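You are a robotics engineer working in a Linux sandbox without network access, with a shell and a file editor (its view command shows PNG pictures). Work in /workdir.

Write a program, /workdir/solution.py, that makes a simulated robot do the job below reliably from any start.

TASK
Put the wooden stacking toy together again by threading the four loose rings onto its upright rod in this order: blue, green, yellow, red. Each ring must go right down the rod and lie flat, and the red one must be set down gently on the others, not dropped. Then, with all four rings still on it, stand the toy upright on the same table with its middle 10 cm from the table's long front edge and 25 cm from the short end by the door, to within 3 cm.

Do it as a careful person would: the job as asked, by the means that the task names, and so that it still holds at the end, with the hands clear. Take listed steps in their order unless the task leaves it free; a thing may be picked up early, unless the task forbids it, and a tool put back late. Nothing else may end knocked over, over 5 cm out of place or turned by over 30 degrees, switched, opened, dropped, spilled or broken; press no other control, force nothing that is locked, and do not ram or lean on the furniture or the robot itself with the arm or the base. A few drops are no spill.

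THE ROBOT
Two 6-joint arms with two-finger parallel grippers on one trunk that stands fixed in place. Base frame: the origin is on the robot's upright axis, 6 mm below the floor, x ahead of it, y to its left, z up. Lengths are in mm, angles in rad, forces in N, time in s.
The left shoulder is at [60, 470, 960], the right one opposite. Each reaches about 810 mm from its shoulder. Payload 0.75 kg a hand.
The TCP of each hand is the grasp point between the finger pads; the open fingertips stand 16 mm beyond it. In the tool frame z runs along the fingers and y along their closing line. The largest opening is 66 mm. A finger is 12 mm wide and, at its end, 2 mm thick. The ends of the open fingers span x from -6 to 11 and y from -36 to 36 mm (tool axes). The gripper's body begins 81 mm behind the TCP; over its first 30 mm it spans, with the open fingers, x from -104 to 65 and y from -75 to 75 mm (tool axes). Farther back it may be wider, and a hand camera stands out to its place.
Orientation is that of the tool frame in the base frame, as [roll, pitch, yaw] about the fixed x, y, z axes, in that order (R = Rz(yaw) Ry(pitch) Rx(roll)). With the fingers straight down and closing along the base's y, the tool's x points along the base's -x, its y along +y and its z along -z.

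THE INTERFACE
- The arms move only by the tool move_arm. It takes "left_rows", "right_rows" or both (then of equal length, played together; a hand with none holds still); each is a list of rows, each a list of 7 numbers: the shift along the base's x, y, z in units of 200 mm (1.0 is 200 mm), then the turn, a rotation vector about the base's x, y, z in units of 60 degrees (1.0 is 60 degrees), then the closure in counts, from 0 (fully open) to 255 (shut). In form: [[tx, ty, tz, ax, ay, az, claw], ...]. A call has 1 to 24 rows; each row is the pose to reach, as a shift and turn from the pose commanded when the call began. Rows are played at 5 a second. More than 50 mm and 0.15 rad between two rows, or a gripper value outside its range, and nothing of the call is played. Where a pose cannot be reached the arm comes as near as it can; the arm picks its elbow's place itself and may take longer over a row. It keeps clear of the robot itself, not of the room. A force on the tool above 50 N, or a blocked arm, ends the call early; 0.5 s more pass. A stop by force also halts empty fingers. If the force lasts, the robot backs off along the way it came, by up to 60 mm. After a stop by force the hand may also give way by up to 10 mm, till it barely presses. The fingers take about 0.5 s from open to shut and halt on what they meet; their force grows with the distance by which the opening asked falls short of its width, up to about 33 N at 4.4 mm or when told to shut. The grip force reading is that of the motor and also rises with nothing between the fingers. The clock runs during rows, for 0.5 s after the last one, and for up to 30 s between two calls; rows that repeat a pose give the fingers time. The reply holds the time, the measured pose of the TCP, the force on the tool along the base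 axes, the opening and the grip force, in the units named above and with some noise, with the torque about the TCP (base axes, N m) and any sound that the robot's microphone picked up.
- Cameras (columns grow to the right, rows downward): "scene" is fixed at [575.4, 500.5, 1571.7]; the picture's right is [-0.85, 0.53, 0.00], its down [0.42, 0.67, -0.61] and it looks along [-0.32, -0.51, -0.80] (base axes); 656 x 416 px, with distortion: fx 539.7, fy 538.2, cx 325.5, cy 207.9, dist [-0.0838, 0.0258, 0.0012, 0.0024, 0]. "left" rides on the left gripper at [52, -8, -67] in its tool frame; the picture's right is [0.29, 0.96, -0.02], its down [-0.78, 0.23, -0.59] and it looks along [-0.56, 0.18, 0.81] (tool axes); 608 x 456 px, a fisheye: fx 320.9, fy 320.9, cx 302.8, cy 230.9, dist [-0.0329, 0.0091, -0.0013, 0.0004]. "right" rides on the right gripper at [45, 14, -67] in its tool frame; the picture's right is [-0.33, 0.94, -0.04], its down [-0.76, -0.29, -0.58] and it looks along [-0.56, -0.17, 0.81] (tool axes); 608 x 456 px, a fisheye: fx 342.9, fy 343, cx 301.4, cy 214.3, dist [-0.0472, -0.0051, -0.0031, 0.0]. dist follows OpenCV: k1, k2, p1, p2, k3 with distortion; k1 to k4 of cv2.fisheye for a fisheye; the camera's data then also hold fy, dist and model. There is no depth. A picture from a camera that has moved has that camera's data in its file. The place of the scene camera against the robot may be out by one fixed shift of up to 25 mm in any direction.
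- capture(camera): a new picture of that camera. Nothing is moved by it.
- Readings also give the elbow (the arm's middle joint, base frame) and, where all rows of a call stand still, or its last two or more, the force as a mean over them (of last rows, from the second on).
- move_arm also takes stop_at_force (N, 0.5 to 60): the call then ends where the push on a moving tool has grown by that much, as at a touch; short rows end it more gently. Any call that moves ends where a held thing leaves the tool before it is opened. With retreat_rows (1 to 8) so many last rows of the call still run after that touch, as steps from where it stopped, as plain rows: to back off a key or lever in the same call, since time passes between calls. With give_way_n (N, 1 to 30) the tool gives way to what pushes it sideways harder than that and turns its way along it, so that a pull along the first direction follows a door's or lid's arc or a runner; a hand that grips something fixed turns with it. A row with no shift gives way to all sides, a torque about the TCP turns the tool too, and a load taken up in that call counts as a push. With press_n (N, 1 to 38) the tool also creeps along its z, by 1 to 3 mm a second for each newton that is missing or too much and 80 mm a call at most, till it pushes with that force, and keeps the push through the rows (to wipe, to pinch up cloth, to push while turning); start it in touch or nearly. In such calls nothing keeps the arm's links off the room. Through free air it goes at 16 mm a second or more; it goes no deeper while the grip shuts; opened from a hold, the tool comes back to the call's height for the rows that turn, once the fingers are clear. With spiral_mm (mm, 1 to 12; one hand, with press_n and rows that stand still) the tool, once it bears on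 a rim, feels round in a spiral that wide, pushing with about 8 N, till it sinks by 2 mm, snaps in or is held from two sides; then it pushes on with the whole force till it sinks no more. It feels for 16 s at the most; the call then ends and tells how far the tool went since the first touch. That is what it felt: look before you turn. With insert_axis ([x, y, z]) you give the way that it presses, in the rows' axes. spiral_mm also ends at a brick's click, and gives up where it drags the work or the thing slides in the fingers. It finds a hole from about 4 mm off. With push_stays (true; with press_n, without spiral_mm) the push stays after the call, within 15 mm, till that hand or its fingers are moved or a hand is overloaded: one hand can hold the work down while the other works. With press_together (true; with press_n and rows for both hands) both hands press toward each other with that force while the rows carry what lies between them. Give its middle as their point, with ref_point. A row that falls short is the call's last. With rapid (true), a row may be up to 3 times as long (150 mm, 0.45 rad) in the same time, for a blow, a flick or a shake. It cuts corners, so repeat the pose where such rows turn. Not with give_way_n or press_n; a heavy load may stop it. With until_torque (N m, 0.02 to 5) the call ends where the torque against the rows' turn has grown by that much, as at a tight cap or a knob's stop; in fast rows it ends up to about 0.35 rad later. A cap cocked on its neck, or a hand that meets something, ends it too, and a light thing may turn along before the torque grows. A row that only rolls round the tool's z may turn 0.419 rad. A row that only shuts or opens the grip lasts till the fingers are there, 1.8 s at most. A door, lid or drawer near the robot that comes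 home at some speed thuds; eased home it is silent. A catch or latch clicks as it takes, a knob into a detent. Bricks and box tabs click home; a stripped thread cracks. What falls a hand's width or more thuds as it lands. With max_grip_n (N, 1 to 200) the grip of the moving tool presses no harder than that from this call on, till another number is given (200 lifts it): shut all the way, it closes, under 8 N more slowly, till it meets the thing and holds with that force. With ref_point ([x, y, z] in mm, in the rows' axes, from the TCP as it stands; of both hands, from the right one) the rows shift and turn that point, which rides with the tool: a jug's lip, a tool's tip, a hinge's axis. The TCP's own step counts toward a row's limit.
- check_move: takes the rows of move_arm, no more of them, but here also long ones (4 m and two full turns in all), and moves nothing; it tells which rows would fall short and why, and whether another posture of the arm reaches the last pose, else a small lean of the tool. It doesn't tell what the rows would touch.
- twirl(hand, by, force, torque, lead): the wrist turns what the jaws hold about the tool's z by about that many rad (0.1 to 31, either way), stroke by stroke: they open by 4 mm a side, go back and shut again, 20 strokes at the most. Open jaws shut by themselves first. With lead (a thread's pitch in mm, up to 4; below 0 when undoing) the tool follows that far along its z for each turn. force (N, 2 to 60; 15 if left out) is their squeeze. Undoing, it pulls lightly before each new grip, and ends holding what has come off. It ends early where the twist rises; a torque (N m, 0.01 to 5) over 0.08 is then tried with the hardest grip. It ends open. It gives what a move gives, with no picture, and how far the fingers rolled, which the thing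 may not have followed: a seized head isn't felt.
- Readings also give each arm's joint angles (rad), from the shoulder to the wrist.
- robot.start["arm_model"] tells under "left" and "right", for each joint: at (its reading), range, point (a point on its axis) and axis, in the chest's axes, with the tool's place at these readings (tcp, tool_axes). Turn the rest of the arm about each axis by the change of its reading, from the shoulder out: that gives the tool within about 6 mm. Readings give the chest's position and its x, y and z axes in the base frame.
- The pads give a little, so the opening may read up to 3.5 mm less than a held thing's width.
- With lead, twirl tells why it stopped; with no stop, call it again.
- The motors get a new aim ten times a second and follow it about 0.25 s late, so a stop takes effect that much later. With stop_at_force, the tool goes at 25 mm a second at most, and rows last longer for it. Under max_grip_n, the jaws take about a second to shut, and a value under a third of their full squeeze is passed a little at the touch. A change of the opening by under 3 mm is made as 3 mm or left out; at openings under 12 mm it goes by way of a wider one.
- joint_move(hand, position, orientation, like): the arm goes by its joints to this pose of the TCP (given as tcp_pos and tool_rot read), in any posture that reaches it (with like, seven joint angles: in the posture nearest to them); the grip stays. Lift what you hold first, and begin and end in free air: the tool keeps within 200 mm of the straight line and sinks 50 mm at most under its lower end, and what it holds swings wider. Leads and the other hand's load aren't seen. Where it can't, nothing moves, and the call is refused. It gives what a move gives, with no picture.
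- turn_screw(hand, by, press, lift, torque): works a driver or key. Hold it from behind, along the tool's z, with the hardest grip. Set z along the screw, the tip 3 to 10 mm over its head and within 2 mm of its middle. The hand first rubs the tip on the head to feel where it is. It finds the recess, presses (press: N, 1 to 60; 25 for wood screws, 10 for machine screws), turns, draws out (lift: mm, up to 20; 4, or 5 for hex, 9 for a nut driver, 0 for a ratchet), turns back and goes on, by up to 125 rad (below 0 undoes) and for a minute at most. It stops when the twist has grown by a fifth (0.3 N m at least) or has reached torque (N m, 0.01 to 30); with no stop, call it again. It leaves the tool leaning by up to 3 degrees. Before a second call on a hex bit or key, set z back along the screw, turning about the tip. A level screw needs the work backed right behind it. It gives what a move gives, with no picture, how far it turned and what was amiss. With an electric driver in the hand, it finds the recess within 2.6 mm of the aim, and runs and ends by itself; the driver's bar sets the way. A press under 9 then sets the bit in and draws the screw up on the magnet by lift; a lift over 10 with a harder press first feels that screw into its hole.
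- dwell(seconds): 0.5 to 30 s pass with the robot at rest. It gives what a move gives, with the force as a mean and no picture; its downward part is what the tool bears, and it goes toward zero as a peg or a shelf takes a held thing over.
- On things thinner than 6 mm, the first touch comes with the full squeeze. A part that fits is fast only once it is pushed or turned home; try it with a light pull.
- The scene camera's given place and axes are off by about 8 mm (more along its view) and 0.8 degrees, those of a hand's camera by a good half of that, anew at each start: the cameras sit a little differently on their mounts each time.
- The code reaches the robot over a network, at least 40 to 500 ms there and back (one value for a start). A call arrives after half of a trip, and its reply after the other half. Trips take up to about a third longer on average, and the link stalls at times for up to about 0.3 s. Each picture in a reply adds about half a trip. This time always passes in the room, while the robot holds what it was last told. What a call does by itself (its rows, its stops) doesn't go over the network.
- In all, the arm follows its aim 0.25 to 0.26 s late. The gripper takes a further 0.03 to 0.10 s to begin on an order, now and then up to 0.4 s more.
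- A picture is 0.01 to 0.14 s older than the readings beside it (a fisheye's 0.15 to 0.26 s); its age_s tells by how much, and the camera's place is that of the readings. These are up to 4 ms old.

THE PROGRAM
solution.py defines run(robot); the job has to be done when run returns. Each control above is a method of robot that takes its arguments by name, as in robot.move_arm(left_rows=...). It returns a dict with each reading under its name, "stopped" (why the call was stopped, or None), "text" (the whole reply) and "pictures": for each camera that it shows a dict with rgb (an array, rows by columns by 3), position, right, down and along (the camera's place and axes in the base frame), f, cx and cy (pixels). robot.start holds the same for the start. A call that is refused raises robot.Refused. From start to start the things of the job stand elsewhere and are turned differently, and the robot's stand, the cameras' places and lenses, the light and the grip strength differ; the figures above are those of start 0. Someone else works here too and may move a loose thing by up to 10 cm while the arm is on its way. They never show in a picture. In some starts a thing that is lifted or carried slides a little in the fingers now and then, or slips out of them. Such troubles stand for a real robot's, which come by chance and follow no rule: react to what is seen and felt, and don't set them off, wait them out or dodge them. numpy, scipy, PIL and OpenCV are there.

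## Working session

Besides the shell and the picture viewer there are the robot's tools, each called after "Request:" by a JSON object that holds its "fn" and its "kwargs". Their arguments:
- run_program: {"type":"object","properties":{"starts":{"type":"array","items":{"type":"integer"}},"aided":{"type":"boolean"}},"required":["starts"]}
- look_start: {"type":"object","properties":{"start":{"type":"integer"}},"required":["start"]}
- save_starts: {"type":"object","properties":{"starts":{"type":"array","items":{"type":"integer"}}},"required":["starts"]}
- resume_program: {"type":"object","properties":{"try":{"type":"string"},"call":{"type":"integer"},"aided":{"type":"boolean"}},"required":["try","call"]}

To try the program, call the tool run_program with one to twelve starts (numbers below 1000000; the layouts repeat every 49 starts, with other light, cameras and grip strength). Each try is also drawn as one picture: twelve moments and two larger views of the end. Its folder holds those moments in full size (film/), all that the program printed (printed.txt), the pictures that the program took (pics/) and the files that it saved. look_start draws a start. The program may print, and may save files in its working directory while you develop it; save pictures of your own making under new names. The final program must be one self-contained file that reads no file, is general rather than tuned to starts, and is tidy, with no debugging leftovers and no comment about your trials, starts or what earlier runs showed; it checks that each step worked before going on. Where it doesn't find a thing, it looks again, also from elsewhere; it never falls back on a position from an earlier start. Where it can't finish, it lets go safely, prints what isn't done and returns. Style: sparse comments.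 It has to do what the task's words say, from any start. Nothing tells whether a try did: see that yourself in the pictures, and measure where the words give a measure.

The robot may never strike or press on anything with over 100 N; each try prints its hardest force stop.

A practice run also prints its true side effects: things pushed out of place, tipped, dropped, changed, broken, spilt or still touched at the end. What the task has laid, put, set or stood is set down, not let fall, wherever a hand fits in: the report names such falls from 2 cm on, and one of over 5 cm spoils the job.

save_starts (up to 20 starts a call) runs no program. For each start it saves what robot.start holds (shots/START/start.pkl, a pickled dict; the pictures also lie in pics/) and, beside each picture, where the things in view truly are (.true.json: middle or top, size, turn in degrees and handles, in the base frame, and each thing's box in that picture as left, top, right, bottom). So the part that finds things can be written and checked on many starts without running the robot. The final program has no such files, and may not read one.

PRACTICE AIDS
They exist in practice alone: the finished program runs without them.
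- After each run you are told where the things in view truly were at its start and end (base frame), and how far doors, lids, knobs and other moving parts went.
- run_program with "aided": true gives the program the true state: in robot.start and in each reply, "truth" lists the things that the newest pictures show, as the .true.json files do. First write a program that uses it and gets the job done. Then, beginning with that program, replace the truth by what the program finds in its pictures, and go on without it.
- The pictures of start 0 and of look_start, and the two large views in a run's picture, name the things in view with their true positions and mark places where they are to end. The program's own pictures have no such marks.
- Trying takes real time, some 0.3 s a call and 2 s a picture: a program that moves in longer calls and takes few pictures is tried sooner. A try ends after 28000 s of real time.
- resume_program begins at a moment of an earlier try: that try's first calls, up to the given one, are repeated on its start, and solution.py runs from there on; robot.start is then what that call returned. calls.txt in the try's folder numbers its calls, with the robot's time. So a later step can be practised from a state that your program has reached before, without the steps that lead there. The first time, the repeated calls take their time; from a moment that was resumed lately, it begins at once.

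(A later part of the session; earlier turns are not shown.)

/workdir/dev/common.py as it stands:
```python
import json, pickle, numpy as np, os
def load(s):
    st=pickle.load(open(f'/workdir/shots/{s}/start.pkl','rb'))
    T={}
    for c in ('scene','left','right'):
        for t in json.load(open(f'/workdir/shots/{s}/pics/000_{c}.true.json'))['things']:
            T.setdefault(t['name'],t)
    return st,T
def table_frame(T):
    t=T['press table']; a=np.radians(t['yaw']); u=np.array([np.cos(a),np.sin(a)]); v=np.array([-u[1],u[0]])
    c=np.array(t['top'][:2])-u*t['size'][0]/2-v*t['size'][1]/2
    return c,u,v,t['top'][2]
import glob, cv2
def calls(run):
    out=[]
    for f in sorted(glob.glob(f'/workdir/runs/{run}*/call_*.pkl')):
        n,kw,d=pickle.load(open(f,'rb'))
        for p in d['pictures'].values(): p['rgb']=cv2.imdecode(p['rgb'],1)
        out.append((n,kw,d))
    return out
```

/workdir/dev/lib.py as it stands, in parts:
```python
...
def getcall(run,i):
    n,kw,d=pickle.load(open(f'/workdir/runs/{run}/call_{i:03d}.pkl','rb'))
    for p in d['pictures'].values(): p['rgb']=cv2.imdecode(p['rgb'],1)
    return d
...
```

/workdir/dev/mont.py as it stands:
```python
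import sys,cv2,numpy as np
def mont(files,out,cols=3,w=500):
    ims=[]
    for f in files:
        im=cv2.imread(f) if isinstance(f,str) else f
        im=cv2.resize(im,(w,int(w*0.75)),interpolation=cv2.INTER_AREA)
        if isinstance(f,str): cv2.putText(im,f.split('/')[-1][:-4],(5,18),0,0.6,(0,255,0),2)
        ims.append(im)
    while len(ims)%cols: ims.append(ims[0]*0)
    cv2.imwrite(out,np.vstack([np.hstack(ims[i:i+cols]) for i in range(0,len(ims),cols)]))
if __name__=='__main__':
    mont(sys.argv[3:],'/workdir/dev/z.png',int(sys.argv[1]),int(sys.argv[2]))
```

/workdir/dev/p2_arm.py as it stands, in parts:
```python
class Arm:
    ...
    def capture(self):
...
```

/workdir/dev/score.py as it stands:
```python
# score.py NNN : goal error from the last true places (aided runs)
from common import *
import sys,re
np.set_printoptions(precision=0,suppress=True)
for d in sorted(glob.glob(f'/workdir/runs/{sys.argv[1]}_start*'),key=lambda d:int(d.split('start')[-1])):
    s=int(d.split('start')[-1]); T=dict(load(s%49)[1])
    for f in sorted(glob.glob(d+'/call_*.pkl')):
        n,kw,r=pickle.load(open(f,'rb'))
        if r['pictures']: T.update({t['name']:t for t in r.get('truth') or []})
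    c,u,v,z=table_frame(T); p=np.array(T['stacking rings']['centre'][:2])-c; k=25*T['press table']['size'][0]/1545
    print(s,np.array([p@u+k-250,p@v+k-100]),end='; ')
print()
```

Request:
{"fn": "run_program", "kwargs": {"starts": [18,25,26,27,28,29,30,31,32,33,34,35], "aided": true}}

```text
start 18: the program ran to its end; ended at 302 s after 179 calls; force stops 0; side effects: none; picture: runs/015_start18/film.png
truly, at the start (base frame, mm): blue ring middle [426.0, 89.0, 732.0], turned 133.0 degrees; stacking rings middle [359.0, 190.0, 787.0], turned 131.0 degrees; green ring middle [495.0, 9.0, 732.0], turned 133.0 degrees; yellow ring middle [575.0, -80.0, 732.0], turned 163.0 degrees; red ring middle [548.0, 103.0, 732.0], turned -123.0 degrees; press table top [1070.0, -157.0, 721.0], turned -47.0 degrees
truly, at the end (base frame, mm): blue ring middle [499.0, 71.0, 744.0], turned 139.0 degrees; stacking rings middle [500.0, 71.0, 787.0], turned 125.0 degrees; green ring middle [499.0, 69.0, 765.0], turned 133.0 degrees; yellow ring middle [501.0, 70.0, 786.0], turned 159.0 degrees; red ring middle [502.0, 71.0, 807.0], turned -124.0 degrees
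truly, parts that move: heat press platen turns from 0 (shut) to 50 (open) degrees: 49.9 at the start, 49.9 to 49.9 on the way, 49.9 at the end; heat press power switch turns from 0 (shut) to 48 (open) degrees: -0 at the start, -0 to -0 on the way, -0 at the end; dial turns from 0 (shut) to 355 (open) degrees: 0 at the start, 0 to 0 on the way, 0 at the end
Done: all four rings are on the toy, and it stands at its place.

start 25: the program ran to its end; ended at 410 s after 210 calls; force stops 0; side effects: none; picture: runs/015_start25/film.png
truly, at the start (base frame, mm): blue ring middle [406.0, 58.0, 735.0], turned 129.0 degrees; stacking rings middle [339.0, 167.0, 791.0], turned 134.0 degrees; green ring middle [467.0, -25.0, 735.0], turned 129.0 degrees; yellow ring middle [530.0, -125.0, 735.0], turned -44.0 degrees; red ring middle [552.0, 77.0, 735.0], turned -29.0 degrees; press table top [1018.0, -225.0, 725.0], turned -51.0 degrees
truly, at the end (base frame, mm): blue ring middle [484.0, 30.0, 748.0], turned 130.0 degrees; stacking rings middle [483.0, 30.0, 791.0], turned 135.0 degrees; green ring middle [485.0, 29.0, 769.0], turned 132.0 degrees; yellow ring middle [484.0, 32.0, 790.0], turned -22.0 degrees; red ring middle [485.0, 28.0, 811.0], turned 47.0 degrees; press table top [1018.0, -225.0, 725.0], turned -51.0 degrees
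truly, parts that move: heat press platen turns from 0 (shut) to 50 (open) degrees: 49.9 at the start, 49.9 to 49.9 on the way, 49.9 at the end; heat press power switch turns from 0 (shut) to 48 (open) degrees: -0 at the start, -0 to -0 on the way, -0 at the end; mug press left jaw slides from 0 (shut) to 8 (open) mm: 0 at the start, 0 to 0 on the way, 0 at the end; dial turns from 0 (shut) to 355 (open) degrees: 0 at the start, 0 to 0 on the way, 0 at the end
Trying again: the red ring has moved.
Done: all four rings are on the toy, and it stands at its place.

start 26: the program ran to its end; ended at 338 s after 176 calls; force stops 0; side effects: none; picture: runs/015_start26/film.png
truly, at the start (base frame, mm): blue ring middle [397.0, 120.0, 731.0], turned 141.0 degrees; stacking rings middle [323.0, 214.0, 787.0], turned 130.0 degrees; green ring middle [477.0, 50.0, 731.0], turned 141.0 degrees; yellow ring middle [581.0, -24.0, 731.0], turned -107.0 degrees; red ring middle [519.0, 172.0, 731.0], turned 154.0 degrees; press table top [1069.0, -33.0, 721.0], turned -39.0 degrees; heat press platen middle [690.0, 378.0, 988.0], turned to 49.9 degrees (shut 0.0, open 50.0); heat press power switch middle [697.0, 128.0, 799.0], turned to -0.0 degrees (shut 0.0, open 48.0)
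truly, at the end (base frame, mm): blue ring middle [476.0, 112.0, 744.0], turned 146.0 degrees; stacking rings middle [477.0, 111.0, 787.0], turned 135.0 degrees; green ring middle [476.0, 109.0, 765.0], turned 143.0 degrees; yellow ring middle [476.0, 109.0, 786.0], turned -92.0 degrees; red ring middle [478.0, 109.0, 807.0], turned 147.0 degrees; press table top [1069.0, -33.0, 721.0], turned -39.0 degrees
truly, parts that move: heat press platen turns from 0 (shut) to 50 (open) degrees: 49.9 at the start, 49.9 to 49.9 on the way, 49.9 at the end; heat press power switch turns from 0 (shut) to 48 (open) degrees: -0 at the start, -0 to -0 on the way, -0 at the end; dial turns from 0 (shut) to 355 (open) degrees: 0 at the start, 0 to 0 on the way, 0 at the end; mug press left jaw slides from 0 (shut) to 8 (open) mm: 0 at the start, 0 to 0 on the way, 0 at the end
Done: all four rings are on the toy, and it stands at its place.

start 27: the program ran to its end; ended at 307 s after 173 calls; force stops 0; side effects: none; picture: runs/015_start27/film.png
truly, at the start (base frame, mm): blue ring middle [426.0, 52.0, 741.0], turned 132.0 degrees; stacking rings middle [356.0, 157.0, 797.0], turned 137.0 degrees; green ring middle [491.0, -27.0, 741.0], turned 132.0 degrees; yellow ring middle [588.0, -110.0, 741.0], turned 63.0 degrees; red ring middle [547.0, 72.0, 741.0], turned 144.0 degrees; press table top [1045.0, -197.0, 731.0], turned -48.0 degrees
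truly, at the end (base frame, mm): blue ring middle [504.0, 30.0, 754.0], turned 134.0 degrees; stacking rings middle [504.0, 28.0, 797.0], turned 139.0 degrees; green ring middle [502.0, 27.0, 775.0], turned 134.0 degrees; yellow ring middle [502.0, 27.0, 796.0], turned 88.0 degrees; red ring middle [502.0, 27.0, 817.0], turned 138.0 degrees; press table top [1045.0, -197.0, 731.0], turned -48.0 degrees
truly, parts that move: heat press platen turns from 0 (shut) to 50 (open) degrees: 49.9 at the start, 49.9 to 49.9 on the way, 49.9 at the end; heat press power switch turns from 0 (shut) to 48 (open) degrees: -0 at the start, -0 to -0 on the way, -0 at the end; mug press left jaw slides from 0 (shut) to 8 (open) mm: 0 at the start, 0 to 0 on the way, 0 at the end
Done: all four rings are on the toy, and it stands at its place.

start 28: the program ran to its end; ended at 344 s after 169 calls; force stops 0; side effects: none; picture: runs/015_start28/film.png
truly, at the start (base frame, mm): blue ring middle [419.0, 165.0, 756.0], turned 142.0 degrees; stacking rings middle [341.0, 260.0, 813.0], turned 131.0 degrees; green ring middle [501.0, 94.0, 756.0], turned 142.0 degrees; yellow ring middle [597.0, 18.0, 756.0], turned 160.0 degrees; red ring middle [529.0, 248.0, 756.0], turned 145.0 degrees; heat press platen middle [718.0, 436.0, 1023.0], turned to 49.9 degrees (shut 0.0, open 50.0)
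truly, at the end (base frame, mm): blue ring middle [492.0, 156.0, 769.0], turned 145.0 degrees; stacking rings middle [493.0, 156.0, 813.0], turned 133.0 degrees; green ring middle [495.0, 155.0, 791.0], turned 147.0 degrees; yellow ring middle [494.0, 156.0, 813.0], turned -174.0 degrees; red ring middle [494.0, 155.0, 835.0], turned 73.0 degrees; press table top [1106.0, 18.0, 745.0], turned -38.0 degrees
truly, parts that move: heat press platen turns from 0 (shut) to 50 (open) degrees: 49.9 at the start, 49.9 to 49.9 on the way, 49.9 at the end; heat press power switch turns from 0 (shut) to 48 (open) degrees: -0 at the start, -0 to -0 on the way, -0 at the end
Done: all four rings are on the toy, and it stands at its place.

start 29: the program ran to its end; ended at 300 s after 172 calls; force stops 0; side effects: none; picture: runs/015_start29/film.png
truly, at the start (base frame, mm): blue ring middle [419.0, 74.0, 773.0], turned 138.0 degrees; stacking rings middle [333.0, 178.0, 831.0], turned 123.0 degrees; green ring middle [498.0, -4.0, 773.0], turned 138.0 degrees; yellow ring middle [609.0, -45.0, 773.0], turned -37.0 degrees; red ring middle [549.0, 103.0, 773.0], turned -133.0 degrees; press table top [1112.0, -132.0, 762.0], turned -42.0 degrees; heat press platen middle [739.0, 324.0, 1043.0], turned to 49.9 degrees (shut 0.0, open 50.0)
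truly, at the end (base frame, mm): blue ring middle [486.0, 66.0, 786.0], turned 143.0 degrees; stacking rings middle [487.0, 66.0, 831.0], turned 127.0 degrees; green ring middle [489.0, 65.0, 808.0], turned 143.0 degrees; yellow ring middle [489.0, 66.0, 830.0], turned -12.0 degrees; red ring middle [486.0, 64.0, 853.0], turned -139.0 degrees; press table top [1112.0, -132.0, 762.0], turned -42.0 degrees
truly, parts that move: heat press platen turns from 0 (shut) to 50 (open) degrees: 49.9 at the start, 49.9 to 49.9 on the way, 49.9 at the end; heat press power switch turns from 0 (shut) to 48 (open) degrees: -0 at the start, -0 to -0 on the way, -0 at the end
Done: all four rings are on the toy, and it stands at its place.

start 30: the program ran to its end; ended at 314 s after 168 calls; force stops 0; side effects: none; picture: runs/015_start30/film.png
truly, at the start (base frame, mm): blue ring middle [363.0, 137.0, 768.0], turned 139.0 degrees; stacking rings middle [272.0, 238.0, 826.0], turned 125.0 degrees; green ring middle [444.0, 60.0, 768.0], turned 139.0 degrees; yellow ring middle [532.0, -13.0, 768.0], turned -119.0 degrees; red ring middle [492.0, 174.0, 768.0], turned -43.0 degrees; heat press platen middle [677.0, 391.0, 1037.0], turned to 49.9 degrees (shut 0.0, open 50.0)
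truly, at the end (base frame, mm): blue ring middle [432.0, 130.0, 782.0], turned 146.0 degrees; stacking rings middle [433.0, 128.0, 826.0], turned 131.0 degrees; green ring middle [433.0, 130.0, 804.0], turned 146.0 degrees; yellow ring middle [432.0, 126.0, 826.0], turned -137.0 degrees; red ring middle [432.0, 127.0, 848.0], turned -51.0 degrees; press table top [1056.0, -55.0, 757.0], turned -41.0 degrees; heat press platen middle [677.0, 391.0, 1037.0], turned to 49.9 degrees (shut 0.0, open 50.0)
truly, parts that move: heat press platen turns from 0 (shut) to 50 (open) degrees: 49.9 at the start, 49.9 to 49.9 on the way, 49.9 at the end; heat press power switch turns from 0 (shut) to 48 (open) degrees: -0 at the start, -0 to -0 on the way, -0 at the end; mug press left jaw slides from 0 (shut) to 9 (open) mm: 0 at the start, 0 to 0 on the way, 0 at the end
Trying again: the yellow ring has moved.
Done: all four rings are on the toy, and it stands at its place.

start 31: the program ran to its end; ended at 276 s after 160 calls; force stops 1, the hardest at 50 N; side effects: stacking rings yellow tipped; picture: runs/015_start31/film.png
truly, at the start (base frame, mm): blue ring middle [364.0, 210.0, 733.0], turned 142.0 degrees; stacking rings middle [280.0, 301.0, 788.0], turned 156.0 degrees; green ring middle [442.0, 141.0, 733.0], turned 142.0 degrees; yellow ring middle [526.0, 69.0, 733.0], turned -25.0 degrees; red ring middle [470.0, 269.0, 733.0], turned -124.0 degrees; press table top [1025.0, 66.0, 722.0], turned -38.0 degrees; heat press platen middle [654.0, 470.0, 987.0], turned to 49.9 degrees (shut 0.0, open 50.0); heat press middle [660.0, 438.0, 800.0], turned -38.0 degrees
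truly, at the end (base frame, mm): blue ring middle [279.0, 304.0, 745.0], turned 141.0 degrees; stacking rings middle [279.0, 304.0, 788.0], turned 155.0 degrees; green ring middle [279.0, 305.0, 766.0], turned 141.0 degrees; yellow ring middle [317.0, 379.0, 760.0], turned -21.0 degrees; red ring middle [470.0, 269.0, 733.0], turned -124.0 degrees; press table top [1025.0, 66.0, 722.0], turned -38.0 degrees; heat press platen middle [655.0, 470.0, 987.0], turned to 50.0 degrees (shut 0.0, open 50.0)
truly, parts that move: heat press platen turns from 0 (shut) to 50 (open) degrees: 49.9 at the start, 49.9 to 50 on the way, 50 at the end; heat press power switch turns from 0 (shut) to 48 (open) degrees: -0 at the start, -0 to -0 on the way, -0 at the end; dial turns from 0 (shut) to 355 (open) degrees: 0 at the start, 0 to 0 on the way, 0 at the end
Trying again: the yellow ring does not lie on the toy.
Trying again: the left arm stopped short (stopped in row 16 (left hand): the arm was blocked (hand on something outside); the commanded pose is now the measured one).
Trying again: the left arm stopped short (stopped in row 1 (left hand): the arm was blocked (hand on something outside); the commanded pose is now the measured one).
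Trying again: the left arm stopped short (stopped in row 16 (left hand): the arm was blocked (hand on something outside); the commanded pose is now the measured one).
Trying again: the left arm stopped short (stopped in row 3 (left hand): the force on the tool passed its limit at 50 N (the readings are from after the stop); the commanded pose is now the measured one).
Stopped: too many tries with the yellow ring. Not done: thread the yellow ring, thread the red ring, stand the toy at its place.

start 32: the program ran to its end; ended at 261 s after 150 calls; force stops 0; side effects: none; picture: runs/015_start32/film.png
truly, at the start (base frame, mm): blue ring middle [359.0, 177.0, 749.0], turned 141.0 degrees; stacking rings middle [269.0, 269.0, 805.0], turned 133.0 degrees; green ring middle [438.0, 107.0, 749.0], turned 141.0 degrees; yellow ring middle [528.0, 46.0, 749.0], turned 93.0 degrees; red ring middle [485.0, 225.0, 749.0], turned -157.0 degrees; press table top [1031.0, 27.0, 738.0], turned -39.0 degrees
truly, at the end (base frame, mm): blue ring middle [439.0, 164.0, 761.0], turned 144.0 degrees; stacking rings middle [438.0, 166.0, 805.0], turned 139.0 degrees; green ring middle [440.0, 164.0, 783.0], turned 144.0 degrees; yellow ring middle [439.0, 164.0, 804.0], turned 93.0 degrees; red ring middle [439.0, 164.0, 826.0], turned -166.0 degrees; press table top [1031.0, 27.0, 738.0], turned -39.0 degrees; heat press platen middle [658.0, 442.0, 1011.0], turned to 49.9 degrees (shut 0.0, open 50.0)
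truly, parts that move: heat press platen turns from 0 (shut) to 50 (open) degrees: 49.9 at the start, 49.9 to 49.9 on the way, 49.9 at the end; heat press power switch turns from 0 (shut) to 48 (open) degrees: -0 at the start, -0 to -0 on the way, -0 at the end
Trying again: the yellow ring has moved.
Done: all four rings are on the toy, and it stands at its place.

start 33: the program ran to its end; ended at 355 s after 180 calls; force stops 0; side effects: none; picture: runs/015_start33/film.png
truly, at the start (base frame, mm): blue ring middle [371.0, 137.0, 770.0], turned 140.0 degrees; stacking rings middle [286.0, 236.0, 826.0], turned 141.0 degrees; green ring middle [450.0, 65.0, 770.0], turned 140.0 degrees; yellow ring middle [543.0, -28.0, 770.0], turned 179.0 degrees; red ring middle [479.0, 193.0, 770.0], turned -163.0 degrees; press table top [1048.0, -26.0, 759.0], turned -40.0 degrees; heat press platen middle [675.0, 398.0, 1032.0], turned to 49.9 degrees (shut 0.0, open 50.0)
truly, at the end (base frame, mm): blue ring middle [444.0, 125.0, 783.0], turned 116.0 degrees; stacking rings middle [445.0, 126.0, 826.0], turned 143.0 degrees; green ring middle [445.0, 125.0, 804.0], turned 143.0 degrees; yellow ring middle [444.0, 128.0, 826.0], turned -158.0 degrees; red ring middle [444.0, 126.0, 847.0], turned -172.0 degrees; press table top [1048.0, -26.0, 759.0], turned -40.0 degrees; heat press platen middle [675.0, 398.0, 1032.0], turned to 49.9 degrees (shut 0.0, open 50.0)
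truly, parts that move: heat press platen turns from 0 (shut) to 50 (open) degrees: 49.9 at the start, 49.9 to 49.9 on the way, 49.9 at the end; heat press power switch turns from 0 (shut) to 48 (open) degrees: -0 at the start, -0 to -0 on the way, -0 at the end; dial turns from 0 (shut) to 355 (open) degrees: 0 at the start, 0 to 0 on the way, 0 at the end
Trying again: the blue ring has moved.
Done: all four rings are on the toy, and it stands at its place.

start 34: the program ran to its end; ended at 238 s after 118 calls; force stops 0; side effects: none; picture: runs/015_start34/film.png
truly, at the start (base frame, mm): blue ring middle [412.0, 89.0, 767.0], turned 132.0 degrees; stacking rings middle [341.0, 197.0, 823.0], turned -128.0 degrees; green ring middle [481.0, 7.0, 767.0], turned 132.0 degrees; yellow ring middle [563.0, -104.0, 767.0], turned 124.0 degrees; red ring middle [527.0, 108.0, 767.0], turned 46.0 degrees; press table top [1058.0, -172.0, 756.0], turned -48.0 degrees
truly, at the end (base frame, mm): blue ring middle [343.0, 198.0, 780.0], turned 128.0 degrees; stacking rings middle [342.0, 197.0, 823.0], turned -128.0 degrees; green ring middle [343.0, 199.0, 801.0], turned 126.0 degrees; yellow ring middle [497.0, 66.0, 780.0], turned 145.0 degrees; red ring middle [528.0, 110.0, 767.0], turned 46.0 degrees
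truly, parts that move: heat press platen turns from 0 (shut) to 50 (open) degrees: 49.9 at the start, 49.9 to 49.9 on the way, 49.9 at the end; heat press power switch turns from 0 (shut) to 48 (open) degrees: -0 at the start, -0 to -0 on the way, -0 at the end
Stopped: the yellow ring was not found. Not done: thread the yellow ring, thread the red ring, stand the toy at its place.

start 35: the program ran to its end; ended at 267 s after 150 calls; force stops 0; side effects: none; picture: runs/015_start35/film.png
truly, at the start (base frame, mm): blue ring middle [381.0, 183.0, 758.0], turned 141.0 degrees; stacking rings middle [296.0, 277.0, 815.0], turned 142.0 degrees; green ring middle [460.0, 112.0, 758.0], turned 141.0 degrees; yellow ring middle [554.0, 36.0, 758.0], turned 35.0 degrees; red ring middle [486.0, 272.0, 758.0], turned -65.0 degrees; press table top [1059.0, 28.0, 748.0], turned -39.0 degrees; heat press platen middle [685.0, 448.0, 1021.0], turned to 49.9 degrees (shut 0.0, open 50.0)
truly, at the end (base frame, mm): blue ring middle [460.0, 172.0, 771.0], turned 144.0 degrees; stacking rings middle [458.0, 172.0, 815.0], turned 144.0 degrees; green ring middle [458.0, 171.0, 793.0], turned 146.0 degrees; yellow ring middle [460.0, 171.0, 814.0], turned 38.0 degrees; red ring middle [460.0, 172.0, 836.0], turned -84.0 degrees; press table top [1059.0, 28.0, 748.0], turned -39.0 degrees
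truly, parts that move: heat press platen turns from 0 (shut) to 50 (open) degrees: 49.9 at the start, 49.9 to 49.9 on the way, 49.9 at the end; heat press power switch turns from 0 (shut) to 48 (open) degrees: -0 at the start, -0 to -0 on the way, -0 at the end
Trying again: the red ring has moved.
Done: all four rings are on the toy, and it stands at its place.
```

```bash
cd /workdir/dev && python3 score.py 015; awk '/stack yellow/{f=1} f' ../runs/015_start31/log.txt | cut -c1-230 | head -130
```

```text
18 [ 7. -6.]; 25 [ 7. -1.]; 26 [12. -7.]; 27 [ 5. -3.]; 28 [ 8. -3.]; 29 [ 9. -3.]; 30 [10. -4.]; 31 [-190.  -18.]; 32 [ 9. -3.]; 33 [ 9. -8.]; 34 [-181.  -27.]; 35 [ 7. -0.]; 
[ 69   116] stack yellow
[ 69   116]  take left Grip(yellow tilt 12 side 1 w 29.3)
[ 72   123]   open_to 42.3 -> 42.1
[ 73   124]   go l [494.1  37.6 780.7] err [-0.8 -0.5 -0.6] [0.  0.3 0.1] w 42.1
[ 74   124]   see l y0.88/0.93[-14.2 -13.9] [721.8  99.6  -0.8]
[ 75   126]   go l [494.7  37.3 766.7] err [-0.8 -1.6  1.6] [-0.3 -0.2  0. ] w 42.1
[ 76   128]   go l [494.7  37.3 766.7] err [ 0.7  1.6 -1.2] [ 0.2 -0.  -0.3] w 42.1
[ 77   129]   go l [494.7  37.3 766.7] err [ 0.1 -2.1  3.8] [-0.1 -0.3 -0.3] w 42.1
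[ 78   131]   go l [496.   36.1 748.2] err [-2.5 -1.  -1.5] [-0.   0.1 -0.3] w 42.1
[ 79   132]   open_to 0 -> 29.1
[ 80   134]   go l [496.   36.1 786.2] err [ 2.2 -0.1  3.3] [-0.4 -0.4  0.2] w 29.1
[ 80   134]  thread left
[ 80   134]   aim_at_rod left
[ 83   141]    held yellow 0.62/0.95 shift [ 0.2  0.3 -1.8] turn [-0.2  0.5  0. ] tip 6.6 w 29.1 err [-7.1 -8.7 -1.2] tilt 0 0.5 to rod [50.  61.  25.5]
[ 83   141]    see l g0.62/0.80[-7.9 -8.3] t1.00/0.75[-8.4 -7.6] [721.8  99.6  -0.8]
[ 85   146]    go l [256.  276.2 885.3] err [ 0.8 -0.9  1.3] [-0.2 -0.4 -0. ] w 29.1
[ 86   146]    held yellow 0.62/0.90 shift [ 0.1  0.4 -1.6] turn [-0.4  0.2  0.1] tip 6.9 w 29.1 err [-8.4 -7.9 -1.1] tilt 1 0.9 to rod [ 1.  -1.   9.5]
[ 86   146]    see l g0.45/0.79[-8.  -8.3] [721.9  99.6  -0.9]
[ 87   148]    go l [255.9 276.2 879.6] err [ 0.7 -0.   1.4] [-0.  -0.1  0.1] w 29.1
[ 88   150]   go l [255.9 276.2 869.6] err [0.6 0.5 1.1] [ 0.  -0.2  0.3] w 29.1
[ 89   150]   held yellow 0.62/0.93 shift [ 0.2  0.4 -1.7] turn [-0.5  0.2  0.1] tip 6.9 w 29.1 err [-8.7 -8.6 -1.2] tilt 0 0.3 to rod [ 1.   1.  -6.5]
[ 89   150]   see l g0.44/0.93[-8.  -8.3] [722.   99.6  -0.9]
[ 89   150]   release left 36.1
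[ 90   152]    open_to 36.1 -> 36.1
[ 91   154]    go l [256.6 276.8 915.5] err [-1.3  1.2 -2.5] [ 0.2  0.5 -0.3] w 35.9
[ 91   154]   confirm left yellow
[ 93   155]    see l r1.00/0.95[ -9.2 -13. ] t*1.00/0.83[-8.4 -7.9] [722.   99.6  -0.9]
[ 95   159]    see l r1.00/0.97[ -9.2 -13.1] t1.00/0.97[-8.2 -8. ] [722.   99.6  -0.9]
[ 97   163]    see l r0.61/0.85[ -9.4 -13.1] t1.00/0.86[-8.6 -7.8] [721.8  99.6  -0.9]
[ 99   169]    see l t1.00/0.92[-8.5 -7.8] [721.9  99.6  -0.9]
[ 99   169]   EXC Unseen('the yellow ring does not lie on the toy')
[ 99   169] let_go
[ 99   169]  release left 78.0
[100   171]   open_to 78.0 -> 66.0
[101   173]   go l [ 235.7  244.3 1055.2] err [-0.6  0.4 -0.3] [ 0.   0.3 -0.3] w 66.0
[101   173] find_ring yellow
[101   173]  confirm left yellow 2
[103   177]   see l g0.88/0.88[-8.1 -7.5] r1.00/0.97[ -9.2 -12.9] [722.   99.6  -0.9]
[105   180]   see l g0.88/0.88[-8.  -7.5] r1.00/0.92[ -9.1 -12.7] [722.   99.6  -0.9]
[105   180]  glance ['yellow']
[107   183]  confirm left yellow 3
[109   186]   see l r1.00/0.91[ -9.2 -12.3] [721.7  99.7  -0.9]
[111   190]   see l  [721.7  99.7  -0.9]
[112   194]    !! move_arm stopped in row 16 (left hand): the arm was blocked (hand on something outside); the commanded pose is now the measured one ['stops so far: 1', 'stopped in row 16 (left hand): the arm was blocked (hand on
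[112   194]    EXC Trouble('the left arm stopped short (stopped in row 16 (left hand): the arm was blocked (hand on something outside); the commanded pose is now the measured one)')
[112   194] let_go
[112   194]  release left 78.0
[113   196]    !! move_arm None ['stops so far: 1']
[113   196]   open_to 78.0 -> 66.0
[114   196]    !! joint_move None ['stops so far: 1']
[115   199]    !! move_arm None ['stops so far: 1']
[115   199]   go l [ 460.7  387.9 1014. ] err [-0.1  0.8  0.8] [-0.1 -0.1  0.1] w 66.0
[115   199] stack yellow
[115   199]  find_ring yellow
[115   199]   confirm left yellow 2
[116   201]     !! move_arm None ['stops so far: 1']
[117   201]    see l r1.00/0.86[ -9.2 -12.1] [721.5  99.7  -0.8]
[118   204]     !! move_arm None ['stops so far: 1']
[119   204]    see l  [721.5  99.7  -0.8]
[119   204]   glance ['yellow']
[120   208]     !! move_arm None ['stops so far: 1']
[121   208]   confirm left yellow 3
[122   211]     !! move_arm None ['stops so far: 1']
[123   211]    see l r1.00/0.89[ -9.2 -11.9] [721.4  99.8  -0.8]
[124   214]     !! move_arm None ['stops so far: 1']
[125   214]    see l  [721.4  99.8  -0.8]
[126   218]     !! move_arm None ['stops so far: 1']
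[126   218]    go l [474.1 412.9 960.4] err [-13.8 -23.7   8.4] [-2.3  1.6  5.2] w 66.0
[127   219]     !! move_arm stopped in row 1 (left hand): the arm was blocked (hand on something outside); the commanded pose is now the measured one ['stops so far: 2', 'stopped in row 1 (left hand): the arm was blocked (hand on 
[127   219]     EXC Trouble('the left arm stopped short (stopped in row 1 (left hand): the arm was blocked (hand on something outside); the commanded pose is now the measured one)')
[127   219] let_go
[127   219]  release left 78.0
[128   220]    !! move_arm None ['stops so far: 2']
[128   220]   open_to 78.0 -> 66.0
[129   221]    !! joint_move None ['stops so far: 2']
[130   223]    !! move_arm None ['stops so far: 2']
[130   223]   go l [ 459.9  387.6 1014.4] err [-0.   0.8  0.9] [-0.1  0.1 -0.1] w 66.0
[130   223] stack yellow
[130   223]  find_ring yellow
[130   223]   confirm left yellow 2
[131   226]     !! move_arm None ['stops so far: 2']
[132   226]    see l r1.00/0.91[ -9.3 -11.8] [721.3  99.8  -0.8]
[133   229]     !! move_arm None ['stops so far: 2']
[134   229]    see l  [721.3  99.8  -0.8]
[134   229]   glance ['yellow']
[135   232]     !! move_arm None ['stops so far: 2']
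[136   232]   confirm left yellow 3
[137   235]     !! move_arm None ['stops so far: 2']
[138   235]    see l r1.00/0.89[ -9.3 -11.8] [721.2  99.8  -0.8]
[139   239]     !! move_arm None ['stops so far: 2']
[140   239]    see l  [721.2  99.8  -0.8]
[141   244]     !! move_arm stopped in row 16 (left hand): the arm was blocked (hand on something outside); the commanded pose is now the measured one ['stops so far: 3', 'stopped in row 16 (left hand): the arm was blocked (hand o
[141   244]     EXC Trouble('the left arm stopped short (stopped in row 16 (left hand): the arm was blocked (hand on something outside); the commanded pose is now the measured one)')
[141   244] let_go
[141   244]  release left 78.0
[142   245]    !! move_arm None ['stops so far: 3']
[142   245]   open_to 78.0 -> 66.0
[143   246]    !! joint_move None ['stops so far: 3']
[144   248]    !! move_arm None ['stops so far: 3']
[144   248]   go l [ 460.6  387.  1012.6] err [ 0.1 -0.1  1.4] [-0.1 -0.  -0.2] w 66.0
[144   248] stack yellow
[144   248]  find_ring yellow
[144   248]   confirm left yellow 2
[145   250]     !! move_arm None ['stops so far: 3']
[146   250]    see l r1.00/0.91[ -9.3 -11.7] [721.1  99.8  -0.7]
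[147   253]     !! move_arm None ['stops so far: 3']
[148   253]    see l  [721.1  99.8  -0.7]
[148   253]   glance ['yellow']
[149   257]     !! move_arm None ['stops so far: 3']
[150   257]   confirm left yellow 3
[151   260]     !! move_arm None ['stops so far: 3']
[152   260]    see l r1.00/0.89[ -9.4 -11.7] [721.1  99.8  -0.7]
[153   263]     !! move_arm None ['stops so far: 3']
[154   263]    see l r0.27/1.00[ -9.3 -11.5] [721.   99.8  -0.7]
[155   268]     !! move_arm None ['stops so far: 3']
[155   268]    go l [474.1 412.9 959.9] err [-13.5 -23.9   7.8] [-2.   1.3  4.9] w 66.0
[156   269]     !! move_arm stopped in row 3 (left hand): the force on the tool passed its limit at 50 N (the readings are from after the stop); the commanded pose is now the measured one ['stops so far: 4, the hardest at 50 N', '
[156   269]     EXC Trouble('the left arm stopped short (stopped in row 3 (left hand): the force on the tool passed its limit at 50 N (the readings are from after the stop); the commanded pose is now the measured one)')
[156   269] let_go
[156   269]  release left 78.0
[157   270]    !! move_arm None ['stops so far: 4, the hardest at 50 N']
[157   270]   open_to 78.0 -> 66.0
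[158   271]    !! joint_move None ['stops so far: 4, the hardest at 50 N']
[159   273]    !! move_arm None ['stops so far: 4, the hardest at 50 N']
[159   273]   go l [ 461.4  386.3 1012.9] err [ 0.2 -0.1  1.4] [-0.1 -0.  -0. ] w 66.0
[160   276]  !! move_arm None ['stops so far: 4, the hardest at 50 N']
[160   276] END {'red': array([460.7, 257.5, 721. ]), 'toy': array([270.1, 297.2, 721. ]), 'blue': array([271.9, 292.6, 733.3]), 'green': array([270.4, 298.2, 754.2]), 'yellow': array([526., 376., 721.])} [array([-0.2,  0. ,  0.1,
```

View /workdir/runs/015_start31/film.png

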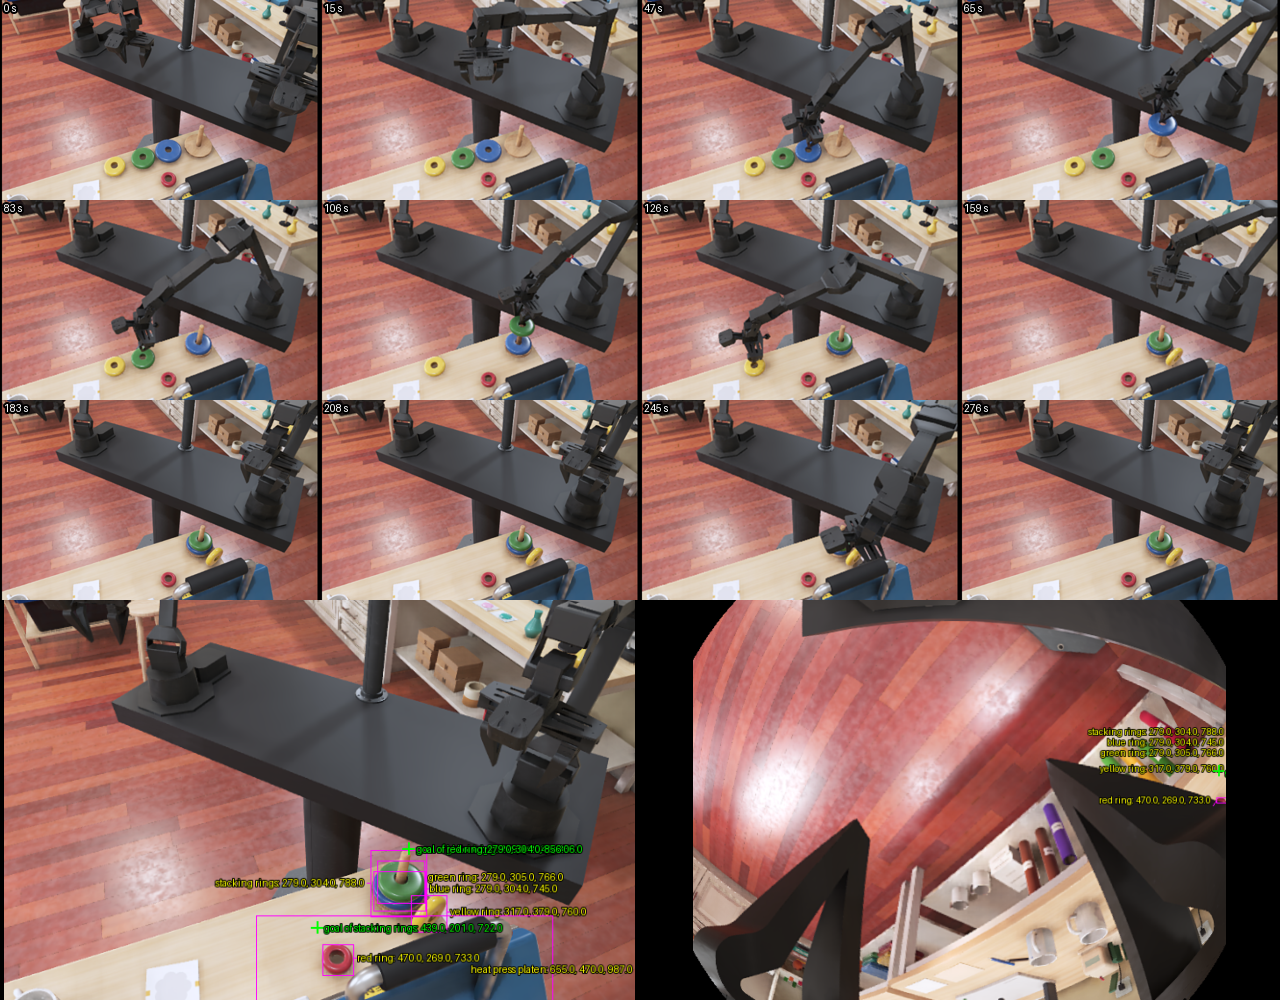

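```bash
cd /workdir/dev && sed -n 86,94p ../runs/015_start31/calls.txt | cut -c1-200; cat > ../solution.py <<'E'
import time
def run(robot):
    for i in range(3):
        for c in ("left","scene"):
            r=robot.capture(camera=c)
            print([(t['name'],t['centre'],t.get('tilt')) for t in r['truth'] if 'yellow' in t['name'] or 'stacking' in t['name']])
        time.sleep(1)
E
awk '/stack yellow/{f=1} f' ../runs/015_start34/log.txt | cut -c1-230 | head -90
```

```text
86 146.2 s capture
87 147.8 s move_arm
88 149.6 s move_arm
89 150.2 s capture
90 151.8 s move_arm
91 154.0 s move_arm
92 155.4 s move_arm
93 156.0 s capture
94 158.8 s move_arm
[ 67   128] stack yellow
[ 67   128]  bring_nearer yellow left
[ 67   128]   survey right [533.3 -17.1 757.5]
[ 78   147]    fingers True [ 43.5  17.1 -66.4] [-1.7  4.  -0.3]
[ 78   147]    see r g0.77/0.65[1.8 2. ] y1.00/0.98[-1.1  0.8] r0.69/1.00[0.5 0.9] t*0.81/0.90[  1.2 -13.1] [756.9 102.6  -0.9]
[ 78   147]    see r g0.88/0.77[-1.2 -1.2] y1.00/0.92[-7.4 -4.6] r0.31/1.00[-3.5 -4.2] t*1.00/1.00[-2.1 -1.4] [756.7 102.7  -1. ]
[ 78   147]    see r g0.55/0.71[-2.4 -2.6] y1.00/0.94[-9.8 -6.9] r0.80/1.00[-5.  -6.3] t0.86/0.97[-3.2 -2.6] [756.7 102.8  -1. ]
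[ 78   147]    see r y1.00/0.95[-7.7 -5.1] r1.00/1.00[-3.5 -4.6] [756.5 102.8  -1. ]
[ 78   147]    see r y1.00/1.00[-6.2 -4. ] r1.00/1.00[-2.6 -3.5] [756.4 102.8  -0.9]
[ 78   147]    see r g0.77/0.82[-0.8 -1.1] y1.00/0.97[-6.2 -4.1] r0.69/1.00[-2.7 -3.6] t0.64/0.87[-1.7 -1.4] [756.6 102.8  -1. ]
[ 78   147]    see r g0.86/0.78[-0.8 -1. ] y1.00/0.92[-6.2 -4.1] r0.28/1.00[-2.7 -3.6] t1.00/0.97[-1.7 -1.4] [756.6 102.8  -1. ]
[ 78   147]   take right Grip(yellow tilt 27 side -1 w 30.1)
[ 81   156]    open_to 43.1 -> 42.8
[ 82   157]    go r [537.8 -90.4 816.6] err [-0.8 -0.2 -2.3] [-0.3  0.3  0.2] w 42.8
[ 83   157]    see r y0.92/0.93[-5.9 -4.3] r!0.34/0.77 [756.6 102.8  -1. ]
[ 84   160]    go r [538.  -90.6 802.6] err [ 0.2  0.5 -1.5] [-0.1 -0.   0.3] w 42.8
[ 85   162]    go r [542.2 -87.6 783.7] err [1.8 1.1 2.2] [ 0.2 -0.5 -0.2] w 42.8
[ 86   164]    open_to 0 -> 29.9
[ 87   166]    go r [542.2 -87.6 821.7] err [1.5 1.8 1.8] [ 0.  -0.  -0.1] w 29.9
[ 87   166]   set_down right [487.5  53.7 757.5]
[ 89   170]    held yellow 0.66/0.98 shift [-0.2  0.   3.4] turn [-0.5  0.3  0.3] tip 11.2 w 29.9 err [-5.  -3.  -0.7] tilt 1 1.0 to rod [ 150.  -139.   -98.5]
[ 89   170]    see r  [756.6 102.8  -1. ]
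[ 90   173]    go r [467.9  70.  796. ] err [1.3 2.1 9.7] [ 0.8 -0.5  0. ] w 29.9
[ 91   176]    go r [467.9  70.  785.7] err [ 2.3  4.3 11. ] [ 1.3 -0.9  0.3] w 29.2
[ 91   176]    release right 41.2
[ 92   178]     open_to 41.2 -> 41.1
[ 93   180]     go r [469.1  75.  840.9] err [1.6 1.4 6.1] [ 0.3 -0.5 -0.4] w 41.1
[ 93   180] stack yellow
[ 93   180]  find_ring yellow
[ 93   180]   confirm left yellow 2
[ 94   182]    go r [463.   66.  930.9] err [0.7 1.4 6.4] [-0.1 -0.1  0.4] w 66.0
[ 97   190]    see l r0.91/0.74[-3.7 -5.6] [756.5 102.8  -1. ]
[ 99   194]    see l g0.86/0.80[-1.  -1.9] y!0.84/0.61 r0.83/0.74[-3.7 -6.3] t1.00/1.00[-1.4 -1.8] [756.5 102.9  -1. ]
[ 99   194]   glance ['yellow']
[101   198]   confirm left yellow 3
[103   202]    see l r0.69/0.86[-3.8 -6.2] [756.5 102.9  -1. ]
[105   206]    see l g0.81/0.83[-1.  -2.2] y!0.86/0.62 r0.66/0.86[-3.6 -6.4] t1.00/0.94[-1.3 -2. ] [756.5 103.   -1.1]
[107   211]    see l g0.36/0.61[-1.1 -2.2] r0.70/0.93[-3.6 -6.2] t0.61/0.95[-1.3 -1.9] [756.6 103.   -1.1]
[107   211]   glance ['yellow']
[109   215]   confirm left yellow 4
[111   219]    see l r0.69/0.89[-3.7 -6.2] [756.6 103.   -1.1]
[113   223]    see l g0.86/0.82[-1.2 -2.4] y!0.86/0.62 r0.66/0.81[-3.6 -6.4] t1.00/0.97[-1.2 -2.1] [756.6 103.1  -1.1]
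[115   228]    see l g0.36/0.87[-1.2 -2.3] r0.70/0.91[-3.6 -6.3] t0.58/0.95[-1.3 -2. ] [756.6 103.1  -1.1]
[117   233]    see l g0.88/0.79[-1.2 -2.4] y!0.84/0.69 r0.64/0.85[-3.6 -6.4] t1.00/0.97[-1.2 -2.2] [756.6 103.1  -1.1]
[117   233]   EXC Lost('the yellow ring was not found')
[118   238] END {'red': array([524.4, 103.6, 756.6]), 'toy': array([340.8, 194.8, 756.6]), 'blue': array([342.5, 194.8, 769.4]), 'green': array([341.8, 196.6, 790.8]), 'yellow': array([482. ,  80. , 756.6])} [array([ 2.5,  0.6, -0
```

Request:
{"fn": "resume_program", "kwargs": {"try": "015_start31", "call": 90, "aided": true}}

```text
start 31: the program ran to its end; ended at 155 s after 6 calls; force stops 0; side effects: stacking rings is still touched; stacking rings yellow is still touched; picture: runs/016_start31/film.png
truly, at the start (base frame, mm): blue ring middle [364.0, 210.0, 733.0], turned 142.0 degrees; stacking rings middle [280.0, 301.0, 788.0], turned 156.0 degrees; green ring middle [442.0, 141.0, 733.0], turned 142.0 degrees; yellow ring middle [526.0, 69.0, 733.0], turned -25.0 degrees; red ring middle [470.0, 269.0, 733.0], turned -124.0 degrees; press table top [1025.0, 66.0, 722.0], turned -38.0 degrees; heat press platen middle [654.0, 470.0, 987.0], turned to 49.9 degrees (shut 0.0, open 50.0); heat press middle [660.0, 438.0, 800.0], turned -38.0 degrees
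truly, at the end (base frame, mm): blue ring middle [280.0, 304.0, 745.0], turned 141.0 degrees; stacking rings middle [280.0, 305.0, 788.0], turned 156.0 degrees; green ring middle [280.0, 306.0, 766.0], turned 141.0 degrees; yellow ring middle [282.0, 307.0, 856.0], turned -21.0 degrees; red ring middle [470.0, 269.0, 733.0], turned -124.0 degrees; press table top [1025.0, 66.0, 722.0], turned -38.0 degrees; heat press power switch middle [662.0, 222.0, 800.0], turned to -0.0 degrees (shut 0.0, open 48.0); heat press middle [660.0, 438.0, 800.0], turned -38.0 degrees; heat press platen middle [654.0, 470.0, 987.0], turned to 49.9 degrees (shut 0.0, open 50.0)
truly, parts that move: heat press platen turns from 0 (shut) to 50 (open) degrees: 49.9 at the start, 49.9 to 49.9 on the way, 49.9 at the end; heat press power switch turns from 0 (shut) to 48 (open) degrees: -0 at the start, -0 to -0 on the way, -0 at the end
[('stacking rings', [280.0, 305.0, 788.0], 0), ('yellow ring', [282.0, 307.0, 856.0], 0)]
[('stacking rings', [280.0, 305.0, 788.0], 0), ('yellow ring', [282.0, 307.0, 856.0], 0)]
[('stacking rings', [280.0, 305.0, 788.0], 0), ('yellow ring', [282.0, 307.0, 856.0], 0)]
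[('stacking rings', [280.0, 305.0, 788.0], 0), ('yellow ring', [282.0, 307.0, 856.0], 0)]
[('stacking rings', [280.0, 305.0, 788.0], 0), ('yellow ring', [282.0, 307.0, 856.0], 0)]
[('stacking rings', [280.0, 305.0, 788.0], 0), ('yellow ring', [282.0, 307.0, 856.0], 0)]
```

```bash
cd /workdir/dev && ls ../runs/016_start31/pics ../runs/016_start31/film; python3 - <<'E'
import cv2,glob,numpy as np
from lib import *
a=cv2.imread(sorted(glob.glob('../runs/016_start31/pics/*left.png'))[-1]); b=cv2.imread(sorted(glob.glob('../runs/016_start31/pics/*scene.png'))[-1])
c=getcall('015_start31',89)['pictures']['left']['rgb'][...,::-1]
f=lambda x:cv2.resize(x,(640,560),interpolation=cv2.INTER_CUBIC)
cv2.imwrite('z.png',np.hstack([f(c[60:400,80:470]),f(a[60:400,80:470]),f(b[190:340,330:500])]))
E
```

```text
../runs/016_start31/film:
00_0s.png
01_15s.png
02_39s.png
03_53s.png
04_65s.png
05_83s.png
06_94s.png
07_112s.png
08_126s.png
09_142s.png
10_153s.png
11_155s.png

../runs/016_start31/pics:
114_left.json
114_left.png
115_scene.json
115_scene.png
116_left.json
116_left.png
117_scene.json
117_scene.png
118_left.json
118_left.png
119_scene.json
119_scene.png
```

View /workdir/dev/z.png

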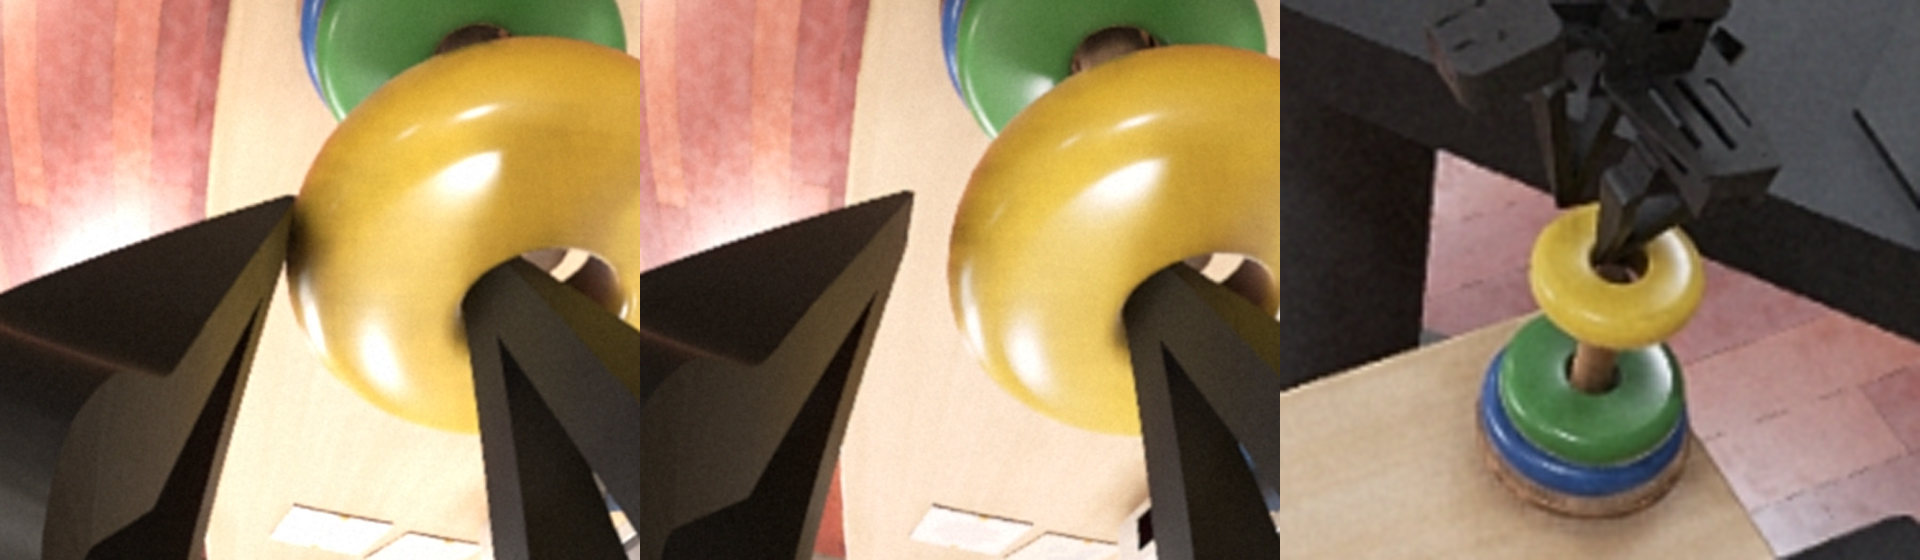

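```bash
cd /workdir/dev && cat > ../solution.py <<'E'
import time, numpy as np
def run(robot):
    def tr(tag):
        r=robot.capture(camera="left")
        print(tag,[(t['name'][:3],t['centre'],t.get('tilt')) for t in r['truth'] if 'yellow' in t['name'] or 'stacking' in t['name']])
    for w in (40,44,48,52):
        r=robot.move_arm(left_rows=[[0,0,0,0,0,0,255*(1-w/66)]]*3)
        tr((w,r['left_gripper_width'],r['left_tcp_pos']))
E
```

```text
(no output)
```

Request:
{"fn": "resume_program", "kwargs": {"try": "015_start31", "call": 90, "aided": true}}

```text
start 31: the program ran to its end; ended at 157 s after 8 calls; force stops 0; side effects: stacking rings is still touched; stacking rings yellow is still touched; picture: runs/017_start31/film.png
truly, at the start (base frame, mm): blue ring middle [364.0, 210.0, 733.0], turned 142.0 degrees; stacking rings middle [280.0, 301.0, 788.0], turned 156.0 degrees; green ring middle [442.0, 141.0, 733.0], turned 142.0 degrees; yellow ring middle [526.0, 69.0, 733.0], turned -25.0 degrees; red ring middle [470.0, 269.0, 733.0], turned -124.0 degrees; press table top [1025.0, 66.0, 722.0], turned -38.0 degrees; heat press platen middle [654.0, 470.0, 987.0], turned to 49.9 degrees (shut 0.0, open 50.0); heat press middle [660.0, 438.0, 800.0], turned -38.0 degrees
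truly, at the end (base frame, mm): blue ring middle [283.0, 309.0, 745.0], turned 141.0 degrees; stacking rings middle [284.0, 310.0, 788.0], turned 155.0 degrees; green ring middle [283.0, 310.0, 766.0], turned 141.0 degrees; yellow ring middle [286.0, 313.0, 856.0], turned -21.0 degrees; red ring middle [470.0, 269.0, 733.0], turned -124.0 degrees; press table top [1025.0, 66.0, 722.0], turned -38.0 degrees; heat press power switch middle [662.0, 222.0, 800.0], turned to -0.0 degrees (shut 0.0, open 48.0); heat press middle [660.0, 438.0, 800.0], turned -38.0 degrees; heat press platen middle [654.0, 470.0, 987.0], turned to 49.9 degrees (shut 0.0, open 50.0)
truly, parts that move: heat press platen turns from 0 (shut) to 50 (open) degrees: 49.9 at the start, 49.9 to 49.9 on the way, 49.9 at the end; heat press power switch turns from 0 (shut) to 48 (open) degrees: -0 at the start, -0 to -0 on the way, -0 at the end
(40, 40.0, [265.3, 277.5, 872.3]) [('sta', [281.0, 306.0, 788.0], 0), ('yel', [283.0, 309.0, 856.0], 0)]
(44, 43.9, [264.9, 277.4, 872.2]) [('sta', [282.0, 308.0, 788.0], 0), ('yel', [284.0, 310.0, 856.0], 0)]
(48, 47.8, [264.8, 277.3, 872.2]) [('sta', [283.0, 309.0, 788.0], 0), ('yel', [285.0, 311.0, 856.0], 0)]
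(52, 51.5, [264.8, 277.2, 872.2]) [('sta', [284.0, 310.0, 788.0], 0), ('yel', [286.0, 313.0, 856.0], 0)]
```

```bash
cd /workdir/dev && cat > ../solution.py <<'E'
import time, numpy as np
def run(robot):
    def tr(tag):
        r=robot.capture(camera="left")
        print(tag,[(t['name'][:3],t['centre'],t.get('tilt')) for t in r['truth'] if 'yellow' in t['name'] or 'stacking' in t['name']])
    w=36.1
    for k in range(6):
        r=robot.move_arm(left_rows=[[0,0,5/200,0,0,0,255*(1-w/66)]]*3)
        tr((w,r['left_gripper_width'],r['left_tcp_pos']))
E
```

```text
(no output)
```

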